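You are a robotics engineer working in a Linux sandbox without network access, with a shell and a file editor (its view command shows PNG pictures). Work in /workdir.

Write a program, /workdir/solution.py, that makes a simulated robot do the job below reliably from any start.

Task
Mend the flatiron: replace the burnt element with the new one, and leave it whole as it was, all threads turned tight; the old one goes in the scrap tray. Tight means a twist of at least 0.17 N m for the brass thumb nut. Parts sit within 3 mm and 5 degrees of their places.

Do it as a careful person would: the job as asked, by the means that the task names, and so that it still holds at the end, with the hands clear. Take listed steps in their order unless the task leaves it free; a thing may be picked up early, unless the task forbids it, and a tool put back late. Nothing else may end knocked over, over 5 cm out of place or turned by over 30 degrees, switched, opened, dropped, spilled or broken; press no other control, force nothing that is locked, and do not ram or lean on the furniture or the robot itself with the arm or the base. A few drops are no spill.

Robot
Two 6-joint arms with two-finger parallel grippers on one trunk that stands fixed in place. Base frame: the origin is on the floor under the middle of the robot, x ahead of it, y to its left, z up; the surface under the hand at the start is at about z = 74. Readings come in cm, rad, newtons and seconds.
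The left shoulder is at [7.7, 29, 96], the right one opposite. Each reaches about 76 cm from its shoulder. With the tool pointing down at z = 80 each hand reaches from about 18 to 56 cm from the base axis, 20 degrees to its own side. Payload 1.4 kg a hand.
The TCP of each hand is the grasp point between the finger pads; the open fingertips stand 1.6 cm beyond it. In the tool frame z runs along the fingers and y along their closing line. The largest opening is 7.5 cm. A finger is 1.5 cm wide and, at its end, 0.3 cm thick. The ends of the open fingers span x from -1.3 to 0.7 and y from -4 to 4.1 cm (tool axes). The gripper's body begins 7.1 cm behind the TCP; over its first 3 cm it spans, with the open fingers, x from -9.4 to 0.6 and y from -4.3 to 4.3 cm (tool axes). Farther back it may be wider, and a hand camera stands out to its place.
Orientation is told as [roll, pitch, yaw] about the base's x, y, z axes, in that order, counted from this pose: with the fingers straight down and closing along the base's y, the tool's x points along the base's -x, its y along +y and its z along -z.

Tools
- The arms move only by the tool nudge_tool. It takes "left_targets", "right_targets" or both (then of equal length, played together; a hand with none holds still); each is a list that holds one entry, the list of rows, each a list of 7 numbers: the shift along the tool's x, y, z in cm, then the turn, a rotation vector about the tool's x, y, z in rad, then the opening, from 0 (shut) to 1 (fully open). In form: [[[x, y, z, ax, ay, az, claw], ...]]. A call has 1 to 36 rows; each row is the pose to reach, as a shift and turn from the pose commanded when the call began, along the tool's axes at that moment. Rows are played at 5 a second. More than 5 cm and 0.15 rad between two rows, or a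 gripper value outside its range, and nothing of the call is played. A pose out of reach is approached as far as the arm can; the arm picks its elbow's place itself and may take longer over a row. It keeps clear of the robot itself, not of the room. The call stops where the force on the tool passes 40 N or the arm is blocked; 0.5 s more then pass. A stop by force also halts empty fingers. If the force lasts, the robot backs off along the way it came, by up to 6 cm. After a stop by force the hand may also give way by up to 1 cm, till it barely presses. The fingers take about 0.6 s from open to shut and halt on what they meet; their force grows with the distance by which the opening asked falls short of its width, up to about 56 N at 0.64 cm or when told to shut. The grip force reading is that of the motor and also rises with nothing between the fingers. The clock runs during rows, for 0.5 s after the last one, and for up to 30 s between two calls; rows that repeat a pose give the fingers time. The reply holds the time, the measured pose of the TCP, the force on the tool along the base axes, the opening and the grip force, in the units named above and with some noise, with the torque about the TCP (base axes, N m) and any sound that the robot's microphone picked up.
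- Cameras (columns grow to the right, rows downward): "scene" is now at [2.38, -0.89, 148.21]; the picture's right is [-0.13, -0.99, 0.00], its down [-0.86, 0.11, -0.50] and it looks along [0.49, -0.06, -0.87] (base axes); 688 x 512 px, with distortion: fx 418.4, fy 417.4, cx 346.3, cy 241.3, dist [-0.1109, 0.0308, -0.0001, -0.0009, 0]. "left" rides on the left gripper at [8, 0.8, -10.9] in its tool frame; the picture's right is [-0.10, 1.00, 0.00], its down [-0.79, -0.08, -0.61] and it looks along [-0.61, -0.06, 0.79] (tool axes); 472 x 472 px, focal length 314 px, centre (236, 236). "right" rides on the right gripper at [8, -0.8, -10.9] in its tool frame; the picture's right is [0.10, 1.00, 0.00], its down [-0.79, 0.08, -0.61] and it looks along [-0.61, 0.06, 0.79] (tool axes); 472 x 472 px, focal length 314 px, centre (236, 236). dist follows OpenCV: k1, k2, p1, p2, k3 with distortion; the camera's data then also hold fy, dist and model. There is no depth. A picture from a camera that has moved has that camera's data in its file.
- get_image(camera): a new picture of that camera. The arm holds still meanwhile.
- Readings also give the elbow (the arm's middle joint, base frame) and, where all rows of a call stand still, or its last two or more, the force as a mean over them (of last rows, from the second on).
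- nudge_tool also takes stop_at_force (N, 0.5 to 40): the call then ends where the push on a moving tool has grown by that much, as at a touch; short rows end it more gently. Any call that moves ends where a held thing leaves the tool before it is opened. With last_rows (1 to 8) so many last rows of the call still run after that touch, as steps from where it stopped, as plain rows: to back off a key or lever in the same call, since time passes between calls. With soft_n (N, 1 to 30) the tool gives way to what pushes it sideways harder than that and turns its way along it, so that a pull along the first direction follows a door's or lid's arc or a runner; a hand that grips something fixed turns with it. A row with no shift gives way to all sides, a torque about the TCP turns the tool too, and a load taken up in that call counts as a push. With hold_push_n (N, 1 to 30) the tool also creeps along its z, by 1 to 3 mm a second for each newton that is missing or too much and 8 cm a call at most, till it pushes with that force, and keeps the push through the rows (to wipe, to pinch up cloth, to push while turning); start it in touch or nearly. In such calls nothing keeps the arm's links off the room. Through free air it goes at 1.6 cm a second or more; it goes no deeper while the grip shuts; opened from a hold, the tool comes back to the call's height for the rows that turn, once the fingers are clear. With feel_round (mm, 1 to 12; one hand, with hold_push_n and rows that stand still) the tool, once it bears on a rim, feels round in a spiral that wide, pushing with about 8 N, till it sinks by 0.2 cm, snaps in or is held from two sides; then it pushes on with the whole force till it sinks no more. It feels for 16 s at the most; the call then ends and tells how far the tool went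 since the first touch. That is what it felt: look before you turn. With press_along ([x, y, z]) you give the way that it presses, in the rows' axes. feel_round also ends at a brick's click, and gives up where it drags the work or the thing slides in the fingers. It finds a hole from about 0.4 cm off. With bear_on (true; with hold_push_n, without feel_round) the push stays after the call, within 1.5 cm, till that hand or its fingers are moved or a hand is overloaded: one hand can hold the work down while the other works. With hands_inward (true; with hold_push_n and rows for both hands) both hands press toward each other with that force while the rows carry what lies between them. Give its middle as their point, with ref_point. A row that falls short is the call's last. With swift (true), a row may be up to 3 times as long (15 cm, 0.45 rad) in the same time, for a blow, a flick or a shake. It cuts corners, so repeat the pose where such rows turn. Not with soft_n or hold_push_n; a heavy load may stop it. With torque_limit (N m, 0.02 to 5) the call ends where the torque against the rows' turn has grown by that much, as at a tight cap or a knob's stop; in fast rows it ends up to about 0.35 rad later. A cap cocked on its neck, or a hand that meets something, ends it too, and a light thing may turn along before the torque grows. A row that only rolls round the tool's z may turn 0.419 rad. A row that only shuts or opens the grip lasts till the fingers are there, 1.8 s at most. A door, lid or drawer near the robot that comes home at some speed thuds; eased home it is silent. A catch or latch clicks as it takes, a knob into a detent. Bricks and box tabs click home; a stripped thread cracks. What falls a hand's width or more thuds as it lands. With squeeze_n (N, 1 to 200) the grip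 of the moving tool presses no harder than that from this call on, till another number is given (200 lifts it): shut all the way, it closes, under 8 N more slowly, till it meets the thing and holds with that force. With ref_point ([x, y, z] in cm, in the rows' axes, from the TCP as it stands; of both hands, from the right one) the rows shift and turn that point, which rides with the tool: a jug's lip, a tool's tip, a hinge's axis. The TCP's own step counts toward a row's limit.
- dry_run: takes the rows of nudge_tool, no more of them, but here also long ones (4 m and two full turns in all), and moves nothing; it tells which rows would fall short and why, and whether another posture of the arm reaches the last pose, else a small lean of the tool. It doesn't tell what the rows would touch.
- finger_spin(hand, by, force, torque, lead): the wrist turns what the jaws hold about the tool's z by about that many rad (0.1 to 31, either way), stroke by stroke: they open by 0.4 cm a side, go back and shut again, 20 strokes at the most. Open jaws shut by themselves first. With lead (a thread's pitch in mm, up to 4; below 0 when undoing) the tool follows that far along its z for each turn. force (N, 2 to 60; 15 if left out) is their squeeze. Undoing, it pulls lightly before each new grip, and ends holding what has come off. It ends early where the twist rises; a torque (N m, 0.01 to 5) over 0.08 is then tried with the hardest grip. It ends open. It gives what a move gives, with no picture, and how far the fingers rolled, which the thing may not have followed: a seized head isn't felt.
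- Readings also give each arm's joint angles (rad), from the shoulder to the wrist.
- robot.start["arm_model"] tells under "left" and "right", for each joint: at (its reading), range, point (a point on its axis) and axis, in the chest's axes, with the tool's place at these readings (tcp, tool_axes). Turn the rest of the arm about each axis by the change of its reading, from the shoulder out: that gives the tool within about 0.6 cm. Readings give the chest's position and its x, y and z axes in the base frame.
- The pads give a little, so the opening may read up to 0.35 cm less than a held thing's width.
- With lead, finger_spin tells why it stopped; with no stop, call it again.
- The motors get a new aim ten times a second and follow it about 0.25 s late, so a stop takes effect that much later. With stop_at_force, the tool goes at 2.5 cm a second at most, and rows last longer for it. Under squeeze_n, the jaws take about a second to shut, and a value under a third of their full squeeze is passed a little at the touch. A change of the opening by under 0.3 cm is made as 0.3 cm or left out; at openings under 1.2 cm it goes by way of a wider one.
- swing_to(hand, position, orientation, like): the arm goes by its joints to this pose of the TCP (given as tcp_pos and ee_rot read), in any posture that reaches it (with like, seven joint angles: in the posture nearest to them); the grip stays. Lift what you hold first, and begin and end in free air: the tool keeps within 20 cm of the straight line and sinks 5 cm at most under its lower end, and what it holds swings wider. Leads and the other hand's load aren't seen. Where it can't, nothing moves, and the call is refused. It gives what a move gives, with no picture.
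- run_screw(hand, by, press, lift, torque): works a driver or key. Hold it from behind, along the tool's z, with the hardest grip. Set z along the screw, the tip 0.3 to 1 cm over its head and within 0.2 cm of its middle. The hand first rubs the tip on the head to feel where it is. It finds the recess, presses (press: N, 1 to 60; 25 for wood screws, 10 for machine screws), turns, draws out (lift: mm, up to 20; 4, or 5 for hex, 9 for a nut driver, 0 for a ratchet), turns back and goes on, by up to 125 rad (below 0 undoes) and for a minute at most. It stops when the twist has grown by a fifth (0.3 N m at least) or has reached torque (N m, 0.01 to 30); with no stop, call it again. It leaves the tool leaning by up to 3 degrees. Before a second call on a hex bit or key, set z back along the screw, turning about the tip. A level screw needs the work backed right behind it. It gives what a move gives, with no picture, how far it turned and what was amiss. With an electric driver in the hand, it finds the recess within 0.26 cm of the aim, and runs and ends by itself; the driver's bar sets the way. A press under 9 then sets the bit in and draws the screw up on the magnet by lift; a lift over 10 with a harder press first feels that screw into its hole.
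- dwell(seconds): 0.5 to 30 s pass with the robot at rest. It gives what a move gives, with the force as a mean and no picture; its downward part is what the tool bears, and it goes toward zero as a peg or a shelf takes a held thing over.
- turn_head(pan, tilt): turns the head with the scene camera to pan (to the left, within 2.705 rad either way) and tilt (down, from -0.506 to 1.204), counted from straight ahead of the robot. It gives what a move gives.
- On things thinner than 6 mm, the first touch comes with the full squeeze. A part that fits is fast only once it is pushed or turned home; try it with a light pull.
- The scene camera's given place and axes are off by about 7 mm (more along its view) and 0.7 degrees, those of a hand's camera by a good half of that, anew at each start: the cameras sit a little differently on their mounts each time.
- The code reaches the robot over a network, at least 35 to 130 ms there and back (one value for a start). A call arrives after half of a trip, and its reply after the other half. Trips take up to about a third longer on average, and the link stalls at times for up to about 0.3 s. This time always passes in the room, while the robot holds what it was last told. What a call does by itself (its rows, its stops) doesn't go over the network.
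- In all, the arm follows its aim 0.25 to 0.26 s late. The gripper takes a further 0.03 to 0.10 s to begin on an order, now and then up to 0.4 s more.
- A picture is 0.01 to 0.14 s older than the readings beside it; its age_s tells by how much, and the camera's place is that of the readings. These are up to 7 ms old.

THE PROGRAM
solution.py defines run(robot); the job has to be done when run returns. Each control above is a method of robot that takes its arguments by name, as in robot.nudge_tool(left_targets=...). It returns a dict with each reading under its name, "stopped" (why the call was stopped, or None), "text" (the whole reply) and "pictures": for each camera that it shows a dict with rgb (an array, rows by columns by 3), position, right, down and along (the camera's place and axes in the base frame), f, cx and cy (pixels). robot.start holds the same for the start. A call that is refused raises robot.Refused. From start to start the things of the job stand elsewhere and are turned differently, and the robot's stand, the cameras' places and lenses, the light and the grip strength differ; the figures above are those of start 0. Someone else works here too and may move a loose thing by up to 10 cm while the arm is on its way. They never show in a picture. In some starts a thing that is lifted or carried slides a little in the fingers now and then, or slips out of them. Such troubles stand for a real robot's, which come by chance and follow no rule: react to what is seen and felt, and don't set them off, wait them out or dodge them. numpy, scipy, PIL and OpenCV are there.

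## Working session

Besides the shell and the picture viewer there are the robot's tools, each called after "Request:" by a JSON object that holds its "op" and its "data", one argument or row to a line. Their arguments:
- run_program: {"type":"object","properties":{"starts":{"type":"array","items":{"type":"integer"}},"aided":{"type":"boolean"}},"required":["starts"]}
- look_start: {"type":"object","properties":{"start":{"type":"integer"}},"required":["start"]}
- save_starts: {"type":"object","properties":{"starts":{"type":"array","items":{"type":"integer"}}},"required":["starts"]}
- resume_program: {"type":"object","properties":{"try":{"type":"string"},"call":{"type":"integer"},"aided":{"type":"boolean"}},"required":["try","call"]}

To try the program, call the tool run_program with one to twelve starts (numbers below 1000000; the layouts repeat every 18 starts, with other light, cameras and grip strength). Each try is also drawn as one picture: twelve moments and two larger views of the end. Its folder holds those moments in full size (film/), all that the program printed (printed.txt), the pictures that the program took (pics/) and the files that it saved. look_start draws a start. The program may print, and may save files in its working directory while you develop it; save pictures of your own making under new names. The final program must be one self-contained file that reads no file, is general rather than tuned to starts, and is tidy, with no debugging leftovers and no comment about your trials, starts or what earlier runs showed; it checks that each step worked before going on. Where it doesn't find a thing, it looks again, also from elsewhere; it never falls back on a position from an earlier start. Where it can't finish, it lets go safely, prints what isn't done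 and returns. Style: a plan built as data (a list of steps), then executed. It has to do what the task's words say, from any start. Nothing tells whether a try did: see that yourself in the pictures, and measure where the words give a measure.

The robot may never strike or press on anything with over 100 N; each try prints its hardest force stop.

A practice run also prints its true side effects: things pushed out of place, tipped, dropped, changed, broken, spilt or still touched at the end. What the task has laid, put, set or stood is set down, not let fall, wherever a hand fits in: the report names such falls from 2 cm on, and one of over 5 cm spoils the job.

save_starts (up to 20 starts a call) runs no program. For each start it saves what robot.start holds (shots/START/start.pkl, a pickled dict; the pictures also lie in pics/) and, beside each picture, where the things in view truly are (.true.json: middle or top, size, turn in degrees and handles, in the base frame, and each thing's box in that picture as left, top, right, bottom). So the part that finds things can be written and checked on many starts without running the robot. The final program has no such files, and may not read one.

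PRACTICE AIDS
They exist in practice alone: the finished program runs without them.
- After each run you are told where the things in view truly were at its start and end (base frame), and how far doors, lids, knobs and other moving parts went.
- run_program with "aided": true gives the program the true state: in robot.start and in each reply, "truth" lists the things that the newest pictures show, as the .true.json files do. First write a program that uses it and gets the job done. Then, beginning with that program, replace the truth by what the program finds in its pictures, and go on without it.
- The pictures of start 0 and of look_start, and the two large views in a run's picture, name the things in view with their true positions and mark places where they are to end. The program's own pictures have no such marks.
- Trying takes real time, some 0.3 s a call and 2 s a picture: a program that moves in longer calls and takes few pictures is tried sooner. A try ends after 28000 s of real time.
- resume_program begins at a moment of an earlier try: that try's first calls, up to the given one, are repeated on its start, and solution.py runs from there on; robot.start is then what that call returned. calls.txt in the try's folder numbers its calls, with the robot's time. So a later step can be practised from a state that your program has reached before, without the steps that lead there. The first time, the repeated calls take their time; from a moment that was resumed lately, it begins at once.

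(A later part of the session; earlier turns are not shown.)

```bash
cd /workdir && cat dev/src/00_head.py dev/src/10_geometry.py dev/src/20_shapes.py dev/src/25_parts.py dev/src/30_vision.py
```

```text
"""Mend the flatiron: strip it, swap the burnt element for the new one and build it up again.

Lengths are in cm, angles in rad. A pose is a 4 x 4 matrix; a step between two poses is a shift
and a rotation vector. The frame of every part of the iron has x toward the tip and its origin
in the part's underside.
"""
import collections
import functools
import itertools

import cv2
import numpy as np
from scipy.optimize import least_squares
from scipy.spatial.transform import Rotation


class Trouble(Exception):
    """A step did not work."""


# ---------------------------------------------------------------------------------- geometry

def vec(*values):
    return np.array(values, float)


def unit(v):
    return v / (np.linalg.norm(v, axis=-1, keepdims=True) + 1e-12)


def wrap(angle):
    return (angle + np.pi) % (2 * np.pi) - np.pi


def pose(position=(0, 0, 0), turn=(0, 0, 0)):
    position, turn = np.broadcast_arrays(np.array(position, float), np.array(turn, float))
    T = np.tile(np.eye(4), position.shape[:-1] + (1, 1))
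    T[..., :3, :3] = Rotation.from_rotvec(turn.reshape(-1, 3).copy()).as_matrix().reshape(turn.shape + (3,))
    T[..., :3, 3] = position
    return T


def flat(x=0., y=0., z=0., yaw=0.):
    x, y, z, yaw = np.broadcast_arrays(x, y, z, yaw)
    return pose(np.stack([x, y, z], -1), np.stack([0 * yaw, 0 * yaw, yaw], -1))


def inverse(T):
    return np.linalg.inv(T)


def apply(T, points):
    return np.asarray(points, float) @ np.swapaxes(T[..., :3, :3], -1, -2) + T[..., None, :3, 3]


def point(T, x=0., y=0., z=0.):
    return T[..., :3, :] @ vec(x, y, z, 1)


def yaw_of(T):
    return np.arctan2(T[..., 1, 0], T[..., 0, 0])


def tilt_of(T):
    return np.arccos(np.clip(T[2, 2], -1, 1))


def level(T, z):
    """The upright pose at height z that has the place and the heading of T."""
    return flat(T[0, 3], T[1, 3], z, yaw_of(T))


def raised(T, dz):
    return flat(z=dz) @ T


def step_between(A, B):
    return np.r_[B[:3, 3] - A[:3, 3], Rotation.from_matrix(B[:3, :3] @ A[:3, :3].T).as_rotvec()]


def stepped(T, step):
    """T shifted along the base axes and turned about its own origin."""
    result = pose(turn=step[3:]) @ T
    result[:3, 3] = T[:3, 3] + step[:3]
    return result


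def line(A, B, stride):
    """Poses on the straight way from A, left out, to B."""
    step = step_between(A, B)
    count = int(max(np.linalg.norm(step[:3]) / stride, np.linalg.norm(step[3:]) / 0.12)) + 1
    return [stepped(A, step * (k + 1) / count) for k in range(count)]


def apart(A, B):
    return np.linalg.norm(A[..., :2, 3] - B[..., :2, 3], axis=-1)


def downward(x, y, z, yaw=0., pitch=0., roll=0.):
    """A tool pose with the fingers down; at zero yaw the hand's camera is on the -x side."""
    return flat(x, y, z, yaw) @ pose(turn=(0, pitch, 0)) @ pose(turn=(roll, 0, 0)) @ np.diag([-1., 1, -1, 1])


# ------------------------------------------------------------------------------------ shapes

def disc(x, y, radius):
    angles = np.arange(20) * np.pi / 10
    return np.c_[x + radius * np.cos(angles), y + radius * np.sin(angles)]


def slab(x, y, length, width, corner=0.):
    """A rectangle with rounded corners."""
    arc = np.linspace(0, np.pi / 2, 6) if corner else vec(0)
    return np.vstack([
        vec(x + sx * (length / 2 - corner), y + sy * (width / 2 - corner))
        + corner * np.c_[np.cos(arc + k * np.pi / 2), np.sin(arc + k * np.pi / 2)]
        for k, (sx, sy) in enumerate([(1, 1), (-1, 1), (-1, -1), (1, -1)])])


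def boat(stations, half_widths):
    side = np.c_[stations, half_widths]
    return np.vstack([side * [1, -1], side[::-1]])


class Prism:
    """A convex upright prism; without height it is a mark or the mouth of a hole.

    Its `edges` are those that show in a picture: the far and the near rim of the top,
    the foot, and the upright sides. `shade` is the look of its top.
    """

    def __init__(self, outline, bottom, top, edges="far near foot sides", shade=None):
        self.outline, self.bottom, self.top, self.edges, self.shade = outline, bottom, top, edges, shade
        sides = np.roll(outline, -1, 0) - outline
        lengths = np.linalg.norm(sides, axis=1)
        self.normals = unit(sides)[:, ::-1] * [1, -1]
        self.limits = (self.normals * outline).sum(1)
        count = int(np.clip(lengths.sum() / 0.35, 14, 200))
        along = (np.arange(count) + 0.5) * lengths.sum() / count
        self.side = np.searchsorted(np.cumsum(lengths), along)
        self.tangents = np.c_[unit(sides)[self.side], np.zeros(count)]
        rest = along - (np.cumsum(lengths) - lengths)[self.side]
        self.rim = outline[self.side] + rest[:, None] * self.tangents[:, :2]

    def outside(self, points):
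        """How far points lie outside the outline."""
        return (points[..., :2] @ self.normals.T - self.limits).max(-1)

    def contour(self, eye):
        """Points of the edges that face an eye or stand out against the background, with tangents."""
        ahead = self.normals @ eye[:2] - self.limits
        height = self.top - self.bottom
        rim = np.c_[self.rim, np.full(len(self.rim), self.top)]
        wall = ahead[self.side] * height / ((eye - rim) ** 2).sum(1)
        top = np.where(wall > 0, "near" in self.edges, "far" in self.edges)
        foot = (wall > 0.008) & ("foot" in self.edges)
        points, tangents = [rim[top], rim[foot] - [0, 0, height]], [self.tangents[top], self.tangents[foot]]
        if "sides" in self.edges:
            heights = np.arange(self.bottom + 0.2, self.top - 0.1, 0.3)
            for corner in self.outline[(ahead > 0) != np.roll(ahead > 0, 1)]:
                points.append(np.c_[np.tile(corner, (len(heights), 1)), heights])
                tangents.append(np.tile([0., 0, 1], (len(heights), 1)))
        return np.vstack(points), np.vstack(tangents)

    def hides(self, points, eye):
        normals = np.vstack([np.c_[self.normals, np.zeros(len(self.normals))], [0, 0, 1], [0, 0, -1]])
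        room = np.r_[self.limits, self.top, -self.bottom] - 0.02 - points @ normals.T
        rate = (eye - points) @ normals.T + 1e-9
        enter = np.where(rate < 0, room / rate, 0).max(1)
        return enter < np.where(rate > 0, room / rate, 1).min(1)

    def moved(self, T, shown=True):
        outline = self.outline @ T[:2, :2].T + T[:2, 3]
        return Prism(outline, self.bottom + T[2, 3], self.top + T[2, 3], *([self.edges, self.shade] if shown else [""]))

    def corners(self):
        return np.array([(x, y, z) for x, y in self.outline for z in (self.bottom, self.top)])

    def face(self):
        """Points spread over the top."""
        middle, rim = self.rim.mean(0), self.rim[::len(self.rim) // 10]
        spots = np.vstack([middle + share * (rim - middle) for share in (0.5, 0.8)])
        return np.c_[spots, np.full(len(spots), self.top)]


class Wire:
    """A chain of straight edges that hides nothing."""

    def __init__(self, corners):
        legs = [np.linspace(a, b, 5 + int(np.linalg.norm(b - a) / 0.2))[1:-1] for a, b in zip(corners, corners[1:])]
        self.points = np.vstack(legs)
        self.tangents = unit(np.vstack([np.gradient(leg, axis=0) for leg in legs]))

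    def contour(self, eye):
        return self.points, self.tangents

    def hides(self, points, eye):
        return np.zeros(len(points), bool)


def hidden(shape, points, eye):
    return np.any([prism.hides(points, eye) for prism in shape], axis=0)


def contour(shape, eye):
    """The edge points of a list of prisms that an eye can see, and their tangents."""
    points, tangents = (np.vstack(column) for column in zip(*(prism.contour(eye) for prism in shape)))
    seen = ~hidden(shape, points, eye)
    return points[seen], tangents[seen]


# ------------------------------------------------------------------------------------- parts

FRONT_STUD, REAR_STUD, SHAFT, BLOCK = 3.7, -5.7, -1.0, -8.2
STUDS, STUD_TOP, SHAFT_TOP = (FRONT_STUD, REAR_STUD), 12.0, 6.2


def stud_holes(z, radius=0.38):
    return [Prism(disc(x, 0, radius), z, z) for x in STUDS]


def element_shape(shade, edges="far foot"):
    sheet = boat((-9.48, -7.59, -4.48, -1.21, 2.01, 4.96, 7.42, 9.13), (4.17, 4.46, 4.56, 4.36, 3.73, 2.66, 1.29, 0.02))
    return [Prism(sheet, 0, 0.3, edges, shade), Prism(slab(BLOCK, 0, 1.67, 3.3, 0.2), 0.3, 1.75, "far near"),
            *(Prism(disc(BLOCK, y, 0.33), 1.75, 1.95, "far near") for y in (-0.9, 0.9)), *stud_holes(0.3, 0.35)]


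SOLE = boat((-10.21, -7.7, -4.39, -1.18, 2.06, 4.99, 7.75, 10.2), (4.81, 5.23, 5.32, 5.11, 4.48, 3.45, 1.95, 0.06))
PLATE = boat((-7.0, -4.48, -1.2, 1.98, 4.95, 7.45, 8.96), (4.39, 4.49, 4.28, 3.68, 2.57, 1.18, 0.02))
COVER = boat((-10.23, -9.99, -7.59, -4.45, -1.2, 2.09, 4.99, 7.76, 10.14),
             (4.6, 4.87, 5.24, 5.33, 5.13, 4.49, 3.45, 1.99, 0.15))
NUT = [Prism(disc(0, 0, 1.21), 0.5, 1.6, "far near foot", "brass"), Prism(disc(0, 0, 0.32), 1.6, 1.6),
       Prism(disc(0, 0, 0.8), 0, 0.5, "")]
SHAPES = {
    "board": [Prism(slab(0, 0, 82, 32), -0.9, 0, "far near", "wood")],
    "tray": [Prism(slab(0, 0, 21.5, 12.5, 0.75), 0, 2.8, "far foot", "red")],
    "soleplate": [Prism(SOLE, 0, 0.8, "far near", "grey"),
                  *(Prism(disc(x, 0, 0.29), 0.8, 11.9, "sides") for x in STUDS),
                  *(Prism(disc(x, 0, 0.2), 11.9, STUD_TOP, "far near") for x in STUDS)],
    "burnt element": element_shape("dull"),
    "new element": element_shape("grey"),
    "plate": [Prism(PLATE, 0, 0.8, "far foot", "grey"), Prism(slab(SHAFT, 0, 3.55, 3.55), 0.8, 1.6, "foot"),
              Prism(slab(SHAFT, 0, 2.8, 2.8), 1.6, 2.2, ""), Prism(disc(SHAFT, 0, 1.0), 2.2, 2.5, "", "brass"),
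              Prism(disc(SHAFT, 0, 0.38), 2.5, 5.1, ""), *stud_holes(0.8)],
    "cover": [Prism(COVER, 0, 3.41, "far near", "grey"), Prism(slab(-1.07, 0, 12.96, 4.6, 1.5), 3.41, 4.6, "far near"),
              *stud_holes(4.6), Prism(disc(SHAFT, 0, 0.55), 4.6, 4.6)],
    "knob": [Prism(disc(0, 0, 1.98), 0, 1.3, "far foot", "red"), Prism(disc(0, 0, 0.46), 1.3, 1.3)],
    "handle": [Prism(slab(-1.25, 0, 13.48, 2.56, 1.27), 3.38, 4.94, "far foot", "dark"),
               *(Prism(disc(x, 0, 1.13), 0, 3.38, "foot sides") for x in STUDS), *stud_holes(5.2, 0.59)],
    "front nut": NUT,
    "rear nut": NUT,
}
SEATS = {"burnt element": flat(z=0.8), "new element": flat(z=0.8), "plate": flat(z=1.1), "cover": flat(z=0.8),
         "knob": flat(SHAFT, z=5.4), "handle": flat(z=5.4),
         "front nut": flat(FRONT_STUD, z=10.6), "rear nut": flat(REAR_STUD, z=10.6)}

# How far above its seat a part meets the studs or the shaft, and its weight in N.
ENTRY = {"burnt element": 11.2, "new element": 11.2, "plate": 10.9, "cover": 8.0, "knob": 0.8, "handle": 6.6,
         "front nut": 1.4, "rear nut": 1.4}
WEIGHT = {"soleplate": 3., "burnt element": 0.5, "new element": 0.5, "plate": 4., "cover": 2., "knob": 0.1,
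          "handle": 0.7, "front nut": 0.2, "rear nut": 0.2}

# The room that a loose thing takes up; that of the board is the leaflet behind it.
ROUGH = boat((-10.2, 2, 10.2), (5.3, 5.0, 0.7))
BULK = {
    "robot": [Prism(slab(-10, 0, 50, 90), 0, 90), Prism(slab(-12.5, 0, 50, 74), 90, 200)],
    "board": [Prism(slab(0, 26.5 + 0.72 * low, 42, 21), 0, high) for low, high in itertools.pairwise((0, 4, 8, 12, 18, 27))],
    "sticks": [Prism(slab(-2.3, 0, 12, 10), 0, 0.8)],
    "tray": SHAPES["tray"],
    "soleplate": [Prism(ROUGH, 0, 4.6), Prism(slab(-1.2, 0, 13.6, 4), 4.6, 12.6)],
    "burnt element": [Prism(ROUGH * 0.92, 0, 2)],
    "new element": [Prism(ROUGH * 0.92, 0, 2)],
    "plate": [Prism(ROUGH * [1.02, 0.9], -0.3, 2), Prism(slab(SHAFT, 0, 4, 4), 2, 5.1)],
    "cover": [Prism(ROUGH, 0, 4.6)],
    "knob": [Prism(slab(0, 0, 4.5, 4.5), 0, 1.3)],
    "handle": [Prism(slab(-1.25, 0, 13.5, 4.5), 0, 5.2)],
    "front nut": [Prism(slab(0, 0, 3.5, 3.5), 0, 1.6)],
    "rear nut": [Prism(slab(0, 0, 3.5, 3.5), 0, 1.6)],
}
BOARD_TOP, STICK_HEIGHT, TRAY_FLOOR = 74.9, 0.8, 0.35


class Hold(collections.namedtuple("Hold", "spot yaw pitch width opening")):
    """A way to grip a part: where the pads touch, how the hand is turned, and the fingers' gaps."""

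    @property
    def tool(self):
        return downward(*self.spot, self.yaw, self.pitch) @ pose((0, 0, -1.0))


# The first hold of a part is the one that keeps the hand clear of the studs.
ACROSS, ALONG = np.pi, np.pi / 2
ELEMENT_HOLDS = [Hold((BLOCK, 0, 1.25), ACROSS, 0.1, 3.3, 5.0), Hold((BLOCK, 0, 1.25), ALONG, 0, 1.67, 3.4)]
NUT_HOLDS = [Hold((0, 0, 1.15), yaw, 0, 2.4, 3.8) for yaw in (ALONG, ACROSS)]
HOLDS = {
    "soleplate": [Hold((SHAFT, 0, 9.5), ACROSS, 0, 2.56, 4.4)],
    "burnt element": ELEMENT_HOLDS,
    "new element": ELEMENT_HOLDS,
    "plate": [Hold((SHAFT, 0.1, 1.6), ALONG, 0.17, 3.58, 5.0), Hold((SHAFT, 0, 1.6), ACROSS, 0, 3.58, 5.2)],
    "cover": [Hold((SHAFT, 0, 4.3), ACROSS, 0, 4.5, 6.2)],
    "knob": [Hold((0, 0, 0.9), yaw, 0, 3.9, 5.6) for yaw in (ACROSS, ALONG)],
    "handle": [Hold((SHAFT, 0, 4.1), ACROSS, 0, 2.56, 4.2)],
    "front nut": NUT_HOLDS,
    "rear nut": NUT_HOLDS,
}
WEDGE = Hold((-5, 0.1, 1.7), ALONG, 0.17, 6.0, 2.6)
# ------------------------------------------------------------------------------------ vision

class Picture:
    """A camera's picture with the camera's pose; `free` marks what the gripper doesn't hide."""

    def __init__(self, data, eye=None):
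        self.rgb = cv2.GaussianBlur(np.asarray(data["rgb"], np.float32), (0, 0), 0.6)
        self.focal = vec(data["f"], data.get("fy", data["f"]))
        self.centre = vec(data["cx"], data["cy"]) - 0.5
        self.dist = data.get("dist", np.zeros(5))
        self.given = self.given_pose(data)
        self.eye = self.given if eye is None else eye
        self.free = np.pad(np.ones(np.array(self.rgb.shape[:2]) - 6, np.uint8), 3)

    @staticmethod
    def given_pose(data):
        axes = np.array([data["right"], data["down"], data["along"]]).T
        return pose(data["position"], Rotation.from_matrix(axes).as_rotvec())

    def project(self, points):
        local = (points - self.eye[:3, 3]) @ self.eye[:3, :3]
        x, y = np.moveaxis(local[..., :2] / np.maximum(local[..., 2:], 0.5), -1, 0)
        k1, k2, p1, p2, k3 = self.dist
        r2 = np.minimum(x * x + y * y, 2)
        radial = 1 + r2 * (k1 + r2 * (k2 + r2 * k3))
        bent = [x * radial + 2 * p1 * x * y + p2 * (r2 + 2 * x * x),
                y * radial + 2 * p2 * x * y + p1 * (r2 + 2 * y * y)]
        return np.stack(bent, -1) * self.focal + self.centre

    def blank(self, points):
        """Leave out the part of the picture that the hull of these points covers."""
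        hull = cv2.convexHull(self.project(points).round().astype(np.int32))
        cv2.fillConvexPoly(self.free, hull, 0)
        cv2.polylines(self.free, [hull], True, 0, 5)

    def sample(self, pixels, image=None):
        grid = np.array(pixels, np.float32, ndmin=3)
        values = cv2.remap(self.rgb if image is None else image, grid, None, cv2.INTER_LINEAR,
                           borderMode=cv2.BORDER_REPLICATE)
        return values if np.ndim(pixels) == 3 else values[0]

    def shows(self, points):
        return self.sample(self.project(points), self.free) > 0

    def nearest_edges(self, points, tangents, reach):
        """Seek an edge across each tangent: its pixel, its normal and its clearness from 0 to 1."""
        pixels = self.project(points)
        along = unit(self.project(points + 0.01 * tangents) - pixels)
        across = along[:, ::-1] * [1, -1]
        offsets = np.arange(-np.ceil(reach) - 1.5, np.ceil(reach) + 1.6, 0.5)
        line = pixels[:, None] + offsets[:, None] * across[:, None]
        colour = sum(self.sample(line + k * along[:, None]) for k in (-1, 0, 1)) / 3
        slope = np.linalg.norm(colour[:, 2:] - colour[:, :-2], axis=2)
        contrast = (slope / (colour[:, 1:-1].mean(2) + 40))[:, 1:-1]
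        before, here, after = slope[:, :-2], slope[:, 1:-1], slope[:, 2:]
        offsets = offsets[2:-2]
        merit = ((here >= before) & (here > after)) * contrast / (contrast + 0.3)
        best = np.arange(len(points)), np.argmax(merit * np.exp(-(offsets / reach) ** 2), axis=1)
        finer = 0.25 * (after - before)[best] / np.maximum((2 * here - before - after)[best], 1e-6)
        clear = (merit[best] > 0) * np.clip((contrast[best] - 0.025) / 0.06, 0, 1)
        return pixels + (offsets[best[1]] + np.clip(finer, -0.5, 0.5))[:, None] * across, across, clear


def shade_map(rgb, shade, usual):
    """How well colours suit a shade, from 0 to 1; `usual` is the picture's middle brightness."""
    bright = rgb.max(-1) / usual
    vivid = (rgb.max(-1) - rgb.min(-1)) / (rgb.max(-1) + 8)
    red = (0.6 - (rgb[..., 1] + 5) / (rgb[..., 0] + 5)) / 0.1
    terms = {"red": [red], "brass": [(vivid - 0.55) / 0.12, 1.5 - red], "grey": [(0.36 - vivid) / 0.1],
             "dark": [(0.6 - bright) / 0.2], "dull": [(0.9 - bright) / 0.2, 1 - red],
             "wood": [(vivid - 0.25) / 0.1, 1 - red, (bright - 0.6) / 0.3]}[shade]
    return np.clip(np.min(terms, axis=0), 0, 1)


def plan_view(picture, middle, half, cell):
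    """A level plane as seen from above: its colours, and its edges as complex numbers at twice their angle."""
    x, y = np.meshgrid(*[np.arange(-half, half + 1) * cell] * 2)
    points = middle + np.stack([x, y, 0 * x], -1)
    pixels_per_cell = picture.focal[0] * cell / np.linalg.norm(middle - picture.eye[:3, 3])
    rgb = picture.sample(picture.project(points), cv2.GaussianBlur(picture.rgb, (0, 0), 0.45 * pixels_per_cell))
    free = cv2.erode(picture.shows(points).astype(np.uint8), np.ones((3, 3), np.uint8))
    slope = (cv2.Sobel(rgb, -1, 1, 0) + 1j * cv2.Sobel(rgb, -1, 0, 1)) / 4
    edges = (slope ** 2).sum(-1) / (rgb.mean(-1) + 40) ** 2
    return rgb, (free * edges / (np.abs(edges) + 0.02)).astype(np.complex64), free


def search(shape, guess, picture, radius, turn):
    """The likeliest poses of a shape within a radius and a turn of a guess, with scores up to 1."""
    size = max(np.linalg.norm(prism.outline, axis=1).max() for prism in shape)
    cell = max(size / 45, 0.08, np.linalg.norm(guess[:3, 3] - picture.eye[:3, 3]) / picture.focal[0])
    shifts, margin = int(radius / cell) + 1, int(size / cell) + 2
    view = functools.cache(lambda z: plan_view(picture, guess[:3, 3] + [0, 0, z], shifts + margin, cell))
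    usual = np.median(picture.rgb.max(-1)[picture.free > 0])
    shades = functools.cache(lambda z, shade: shade_map(view(z)[0], shade, usual) * view(z)[2])

    def window(image, spot):
        column, row = np.round(spot[:2] / cell).astype(int) + margin
        return image[row:row + 2 * shifts + 1, column:column + 2 * shifts + 1]

    found = []
    for yaw in yaw_of(guess) + np.linspace(-turn, turn, 2 * int(np.ceil(turn * size / cell / 1.5)) + 1):
        eye, turned = point(inverse(flat(*guess[:3, 3], yaw)) @ picture.eye), flat(yaw=yaw)
        points, tangents = contour(shape, eye)
        chosen = np.flatnonzero(tangents[:, 2] == 0)[::1 + len(points) // 130]
        outline = [(window(view(spot[2])[1], spot) * -complex(x, -y) ** 2).real
                   for spot, (x, y, _) in zip(apply(turned, points[chosen]), apply(turned, tangents[chosen]))]
        faces = [window(shades(prism.top, prism.shade), spot) for prism in shape if prism.shade
                 for spot in apply(turned, prism.face()[~hidden(shape, prism.face(), eye)])]
        score = 0.7 * sum(outline) / len(outline) + 0.3 * sum(faces) / max(len(faces), 1)
        for _ in range(3):
            row, column = np.unravel_index(score.argmax(), score.shape)
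            place = guess[:3, 3] + cell * vec(column - shifts, row - shifts, 0)
            found.append((score[row, column], flat(*place, yaw)))
            score[max(row - 4, 0):row + 5, max(column - 4, 0):column + 5] = -1
    best = []
    for score, T in sorted(found, key=lambda entry: -entry[0]):
        if all(np.linalg.norm(step_between(T, other) * np.repeat([1, size], 3)) > 4 * cell for _, other in best):
            best.append((score, T))
        if len(best) == 3:
            break
    return best


def fit(shape, guess, pictures, spread, reaches=(6, 4, 3, 2, 2, 1.5), start=None):
    """Draw a shape onto the edges in pictures; `spread` is how far each freedom may be off the guess.

    Gives the pose, the share of the edge points in view that lie on an edge, and the share in view.
    """
    T = guess if start is None else start
    prior = 1 / np.array(spread, float) ** 2
    for reach in reaches:
        slopes, misses, clear, in_view = [], [], [], []
        for picture in pictures:
            points, tangents = contour(shape, point(inverse(T) @ picture.eye))
            shown = picture.shows(apply(T, points))
            in_view.extend(shown)
            if shown.any():
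                points, tangents = points[shown], tangents[shown]
                edges, across, clearness = picture.nearest_edges(apply(T, points), tangents @ T[:3, :3].T, reach)
                moved = picture.project(apply(T @ pose(*np.split(1e-4 * np.eye(7, 6), 2, axis=1)), points))
                miss = ((edges - moved) * across).sum(-1)
                slopes.append((miss[6] - miss[:6]).T / 1e-4)
                misses.append(miss[6])
                clear.append(clearness)
        if not misses:
            return T, 0., 0.
        J, miss, clear = np.vstack(slopes), np.concatenate(misses), np.concatenate(clear)
        off, step = step_between(np.eye(4), inverse(guess) @ T), np.zeros(6)
        for scale in (0.6, 0.4, 0.3):
            weight = clear / (1 + ((miss - J @ step) / (scale * reach)) ** 2)
            step = np.linalg.solve(J.T * weight @ J + np.diag(prior), J.T @ (weight * miss) - prior * off)
        T = T @ pose(step[:3], step[3:])
    return T, np.mean(clear * (np.abs(miss - J @ step) < 1.2)), np.mean(in_view)
```

```bash
cd /workdir && cat dev/src/40_arm.py dev/src/45_calibration.py
```

```text
# -------------------------------------------------------------------------------------- arms

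SHOULDER, UPPER_ARM, FOREARM, WRIST = 2.0, 26.4, 25.22, 7.4
LINKS = [((0, 0, 0), 2), ((SHOULDER, 0, 0), 1), ((0, 0, UPPER_ARM), 1),
         ((0, 0, FOREARM), 1), ((0, 0, WRIST), 0), ((0, 0, 0), 2)]
HAND = pose((4.4, 0, 16.63))
JOINT_LOW, JOINT_HIGH = vec(-1.5, -0.7, 0.2, -1.27, -1.5, -2.03), vec(1.5, 2.0, 2.7, 1.75, 1.5, 2.03)
SWING_PLAY, PITCH_FLEX, LEAN_FLEX = 0.0022, 0.012, 0.011
STIFFNESS = vec(8000, 8000, 8000, 2000, 1000, 1000)
MOST_LAG = vec(1.2, 1.2, 1.5, 0.06, 0.06, 0.06)
FULL_GAP = 7.5
FINGER = np.array([(0.843, 2.246, -5.365), (0.719, 0.691, -1.319), (0.65, 0.241, 1.498), (0.558, 0, 1.526),
                   (-0.518, 0, 1.577), (-1.67, 0, 0.16), (-2.834, 0.06, -1.162), (-8, 0, -7), (0.85, 2.3, -7)])


def fingers(gap):
    """The corners of both fingers as the hand's camera sees them, in the tool's frame."""
    return [(FINGER + [0, gap / 2, 0]) * [1, side, 1] for side in (-1, 1)]


def hand_hull(gap):
    """Points on the outside of the hand, in the tool's frame."""
    finger = [(0, 0.3, 1.6), (0.7, 0.8, -1.5), (-3, 0.3, -1.2), (0.8, 2.3, -5), (-5.5, 0.3, -4)]
    return np.array([(x, side * (gap / 2 + y), z) for x, y, z in finger for side in (-1, 1)]
                    + [(x, y, -6.8) for x in (-9.4, -6, -2.6, 0.8) for y in (-5.5, -2, 2, 5.5)]
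                    + [(x, y, -8.8) for x in (4, 7, 10) for y in (-3, 0, 3)]
                    + [(0, 0, 1.6), (-9.4, -4, -24), (-9.4, 4, -24)])


class Arm:
    """One arm. `pose` is where its tool is and `aim` where it is told to be, both corrected by
    the offsets of the joints; `command` is the aim as the robot itself reckons it. `grasp` is
    the pose of the `held` thing in the tool's frame, and `load` its weight."""

    def __init__(self, robot, name):
        self.robot, self.name = robot, name
        self.side = 1 if name == "left" else -1
        self.base = pose(vec(*robot.start["arm_model"][name]["point"][0][:2], 0) + robot.start["chest position"])
        self.offsets, self.heading = np.zeros(6), 0.
        self.take_readings(robot.start)
        self.command, self.aim, self.opening = self.reading, self.pose, self.gap
        self.held, self.hold, self.grasp, self.load = None, None, None, 0.
        self.rest = downward(26, 41 * self.side, 100, 0.5 * self.side)
        self.given_mount = inverse(self.reading) @ Picture.given_pose(robot.start["pictures"][name])
        self.mount = self.given_mount

    def forward(self, joints):
        T = self.base
        for (shift, axis), angle in zip(LINKS, np.moveaxis(joints, -1, 0)):
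            T = T @ pose(shift, np.multiply.outer(angle, np.eye(3)[axis]))
        return T @ HAND

    def joints(self, tool):
        T = inverse(self.base) @ tool @ inverse(HAND)
        swing = np.arctan2(T[..., 1, 3], T[..., 0, 3])
        T = flat(yaw=-swing) @ T
        pitch = np.arctan2(T[..., 0, 2], T[..., 2, 2]) % (2 * np.pi)
        out, up = T[..., 0, 3] - SHOULDER - WRIST * np.sin(pitch), T[..., 2, 3] - WRIST * np.cos(pitch)
        elbow = np.arccos(np.clip((out ** 2 + up ** 2 - UPPER_ARM ** 2 - FOREARM ** 2)
                                  / (2 * UPPER_ARM * FOREARM), -1, 1))
        shoulder = np.arctan2(out, up) - np.arctan2(FOREARM * np.sin(elbow), UPPER_ARM + FOREARM * np.cos(elbow))
        return np.stack([swing, shoulder, elbow, pitch - shoulder - elbow,
                         -np.arcsin(np.clip(T[..., 1, 2], -1, 1)), np.arctan2(T[..., 1, 0], T[..., 1, 1])], -1)

    def bend(self, joints):
        """How far the links are off their motors: the offsets, and the hand's weight on the wrist."""
        return (self.offsets + np.multiply.outer(np.sin(joints[..., 1:4].sum(-1)), PITCH_FLEX * np.eye(6)[3])
                - np.multiply.outer(np.sin(joints[..., 4]), LEAN_FLEX * np.eye(6)[4]))

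    def motors(self, tool):
        joints = self.joints(tool)
        return joints - self.bend(joints - self.offsets)

    def leeway(self, tool):
        """Roughly how far the tool could go on from a pose; below zero it is out of reach."""
        motors = self.motors(tool)
        stretch = (UPPER_ARM + FOREARM) * (np.cos(JOINT_LOW[2] / 2) - np.cos(motors[..., 2] / 2))
        return np.minimum(stretch, 12 * np.minimum(motors - JOINT_LOW, JOINT_HIGH - motors).min(-1))

    def corrected(self, reading):
        """The true pose for a reading. The first joint has play and trails its motor."""
        joints = self.joints(reading)
        joints[0] = self.heading = np.clip(self.heading, joints[0] - SWING_PLAY, joints[0] + SWING_PLAY)
        return self.forward(joints + self.bend(joints))

    def sag(self, motors):
        """How far each newton in the hand turns the joints."""
        heights = self.forward(motors[:, None] + 1e-3 * np.eye(7, 6))[..., 2, 3]
        return (heights[:, :6] - heights[:, 6:]) / 1e-3 / STIFFNESS

    def take_readings(self, reply):
        self.reading = downward(*reply[self.name + "_tcp_pos"], *reply[self.name + "_ee_rot"][::-1])
        self.pose = self.corrected(self.reading)
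        self.gap = reply[self.name + "_finger_gap"]
        self.twist = reply[self.name + "_wrist_torque"][2]
        self.reply = reply

    def reset_aim(self):
        """In free air, tell the robot outright to stay where it is, so that its command is known."""
        position, orientation, joints = (list(self.reply[f"{self.name}_{key}"])
                                         for key in ("tcp_pos", "ee_rot", "joint angles"))
        self.command, self.aim = self.reading, self.pose
        self.take_readings(self.robot.swing_to(hand=self.name, position=position, orientation=orientation, like=joints))

    def follow(self, aims, load=None, **options):
        """Play these aims, one a row, and meanwhile take up or give off a load."""
        motors = self.motors(np.array(aims))
        loads = np.linspace(self.load, self.load if load is None else load, len(aims) + 1)[1:]
        commands = self.forward(np.clip(motors + loads[:, None] * self.sag(motors), JOINT_LOW, JOINT_HIGH))
        self.load = loads[-1]
        for first in range(0, len(commands), 36):
            batch = commands[first:first + 36]
            rows = [[*step_between(np.eye(4), inverse(self.command) @ T).tolist(), min(self.opening / FULL_GAP, 1.)]
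                    for T in batch]
            reply = self.robot.nudge_tool(**{self.name + "_targets": [rows]}, **options)
            self.take_readings(reply)
            self.command, self.aim = batch[-1], aims[first + len(batch) - 1]
            if reply["stopped"]:
                self.command, self.aim = self.reading, self.pose
                raise Trouble(f"the {self.name} arm was stopped: {reply['stopped']}")

    def swing(self, poses, pace=4.):
        """Go through poses by the joints, starting and ending gently."""
        corners = self.joints(np.array([self.aim, *poses]))
        joints = np.vstack([np.linspace(a, b, 6) for a, b in zip(corners, corners[1:])])
        steps = np.array([step_between(A, B) for A, B in itertools.pairwise(self.forward(joints))])
        sizes = np.maximum(np.linalg.norm(steps[:, :3], axis=1) / pace, np.linalg.norm(steps[:, 3:], axis=1) / 0.13)
        clock = np.r_[0, np.cumsum(sizes + 1e-6)]
        rows = np.linspace(-0.6, clock[-1] + 0.6, int(clock[-1] + 1.2) + 2)[1:]
        self.follow(self.forward(np.array([np.interp(rows, clock, angles) for angles in joints.T]).T))

    def steer(self, target, gain=1., pace=1.):
        """One straight move to a target, aimed beyond it by as much as the tool now trails."""
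        goal = stepped(self.pose, gain * step_between(self.pose, target))
        lag = np.clip(step_between(self.pose, self.aim), -MOST_LAG, MOST_LAG)
        self.follow(line(self.aim, stepped(goal, lag), pace))

    def miss(self, target):
        return np.linalg.norm(step_between(self.pose, target) * [1, 1, 1, 8, 8, 8])

    def glide(self, goal, tolerance=0.15):
        """Go straight to a goal in short moves, then close in on it."""
        for waypoint in line(self.pose, goal, 2.5):
            self.steer(waypoint)
            if self.miss(waypoint) > 1.8:
                raise Trouble(f"the {self.name} hand is held up")
        for attempt in range(6):
            if self.miss(goal) < tolerance * (1 + attempt / 5):
                return
            self.steer(goal, 0.7)
        if self.miss(goal) > tolerance + 0.45:
            raise Trouble(f"the {self.name} hand doesn't get to its place")

    def wiggle(self, radius=0.25):
        angles = np.arange(1, 7) * np.pi / 3
        self.follow([*(flat(radius * np.cos(angles), radius * np.sin(angles)) @ self.aim), self.aim])

    def set_fingers(self, opening, squeeze=200):
        self.opening = opening
        self.follow([self.aim], squeeze_n=squeeze)

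    def hull(self):
        """Points on the hand and on what it holds, in the tool's frame."""
        hand = hand_hull(max(self.gap, self.opening))
        return np.vstack([hand, apply(self.grasp, footprint(self.held))]) if self.held else hand

    def photograph(self):
        data = self.robot.get_image(camera=self.name)["pictures"][self.name]
        self.pose = self.corrected(Picture.given_pose(data) @ inverse(self.given_mount))
        return self.develop(data)

    def develop(self, data):
        picture = Picture(data, self.mount)
        for finger in fingers(self.gap):
            picture.blank(finger[1:7])
            picture.blank(finger[[0, 1, 6, 7, 8]])
        picture.blank(np.array([(0.8, y, z) for y in (-7, 7) for z in (-5.6, -10)]))
        picture.tool, picture.eye = self.pose, self.pose @ self.mount
        return picture


# ------------------------------------------------------------------------------- calibration

def features(picture):
    """Keypoints of a picture as rays in the camera's frame, and their descriptors."""
    grey = cv2.cvtColor(picture.rgb, cv2.COLOR_RGB2GRAY)
    grey = np.clip(grey * 150 / np.median(grey[picture.free > 0]), 0, 255).astype(np.uint8)
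    sift = cv2.SIFT_create(contrastThreshold=0.02, sigma=1.3, enable_precise_upscale=True)
    keys, descriptors = sift.detectAndCompute(grey, cv2.erode(picture.free, np.ones((9, 9), np.uint8)))
    if len(keys) < 20:
        return np.zeros((2, 3)), np.zeros((2, 128), np.float32)
    small = np.array([key.size < 14 for key in keys])
    bent = (np.array([key.pt for key in keys])[small] - picture.centre) / picture.focal
    rays = cv2.undistortPoints(bent[:, None], np.eye(3), picture.dist)[:, 0]
    return np.c_[rays, np.ones(len(rays))], descriptors[small]


def matches(pictures):
    """Rays to the same spot from two pictures: the pictures' numbers and the rays, pair by pair."""
    found, numbers, rays = [features(picture) for picture in pictures], [], []
    for i, j in itertools.combinations(range(len(pictures)), 2):
        pairs = np.array([(found[i][0][best.queryIdx], found[j][0][best.trainIdx])
                          for best, next_best in cv2.BFMatcher().knnMatch(found[i][1], found[j][1], k=2)
                          if best.distance < 0.7 * next_best.distance])
        if len(pairs) >= 15:
            agree = cv2.findEssentialMat(pairs[:, 0, :2].copy(), pairs[:, 1, :2].copy(), np.eye(3),
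                                         cv2.RANSAC, 0.99, 0.0025)[1]
            if agree is not None and agree.sum() >= 12:
                rays.extend(pairs[agree.ravel() > 0])
                numbers.extend([(i, j)] * int(agree.sum()))
    return np.array(numbers), np.array(rays)


def ray_misses(eyes, numbers, rays):
    """The angles by which matched rays fail to meet."""
    first, second = np.einsum("nkab,nkb->kna", eyes[numbers][..., :3, :3], unit(rays))
    baseline = eyes[numbers[:, 0], :3, 3] - eyes[numbers[:, 1], :3, 3]
    one, other = np.cross(baseline, first), np.cross(baseline, second)
    return (one * second).sum(1) / np.sqrt((one ** 2 + other ** 2).sum(1))


def mount_from_fingers(arm, pictures):
    """The pose of a hand's camera on its tool. In the mean of many pictures only the fingers are sharp."""
    mean = Picture({**arm.robot.start["pictures"][arm.name], "rgb": np.mean([p.rgb for p in pictures], 0)}, arm.mount)
    shift, share, _ = fit([Wire(finger[:7]) for finger in fingers(arm.gap)], np.eye(4), [mean],
                          [0.6] * 3 + [0.008] * 3, (30, 20, 15, 10, 6, 4, 3, 2))
    if share < 0.8:
        raise Trouble(f"the {arm.name} camera doesn't show the fingers")
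    return inverse(shift) @ arm.mount


def calibrate(scene, views):
    """Set the offsets of the arms' joints so that all pictures agree; gives the scene camera's error."""
    numbers, rays = matches([scene] + [picture for pictures in views.values() for picture in pictures])
    if len(rays) < 500:
        raise Trouble("the pictures have too little in common")
    numbers, rays = (column[::1 + len(rays) // 8000] for column in (numbers, rays))
    motors = {arm: arm.motors(np.array([picture.tool for picture in views[arm]])) for arm in views}
    mounts, bases = {arm: arm.mount for arm in views}, {arm: arm.base for arm in views}
    spread = np.repeat([0.7, 0.012] + [0.02, 0.045, 0.05, 0.004, 0.7] * len(views), 3)

    def misses(unknowns):
        values = unknowns * spread
        eyes = [scene.given @ pose(values[:3], values[3:6])]
        for arm, own in zip(views, values[6:].reshape(-1, 15)):
            arm.offsets = own[:6]
            arm.mount, arm.base = pose(own[6:9], own[9:12]) @ mounts[arm], pose(own[12:]) @ bases[arm]
            eyes.extend(arm.forward(motors[arm] + arm.bend(motors[arm])) @ arm.mount)
        return ray_misses(np.array(eyes), numbers, rays)

    best = np.zeros(len(spread))
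    for scale in (0.05, 0.01, 0.003, 0.0015):
        best = least_squares(lambda x: np.r_[np.arctan(misses(x) / scale) * np.sqrt(600 / len(rays)), x],
                             best, max_nfev=10).x
    if np.median(np.abs(misses(best))) > 0.003:
        raise Trouble("the pictures don't agree")
    return pose(*(best * spread)[:6].reshape(2, 3))
```

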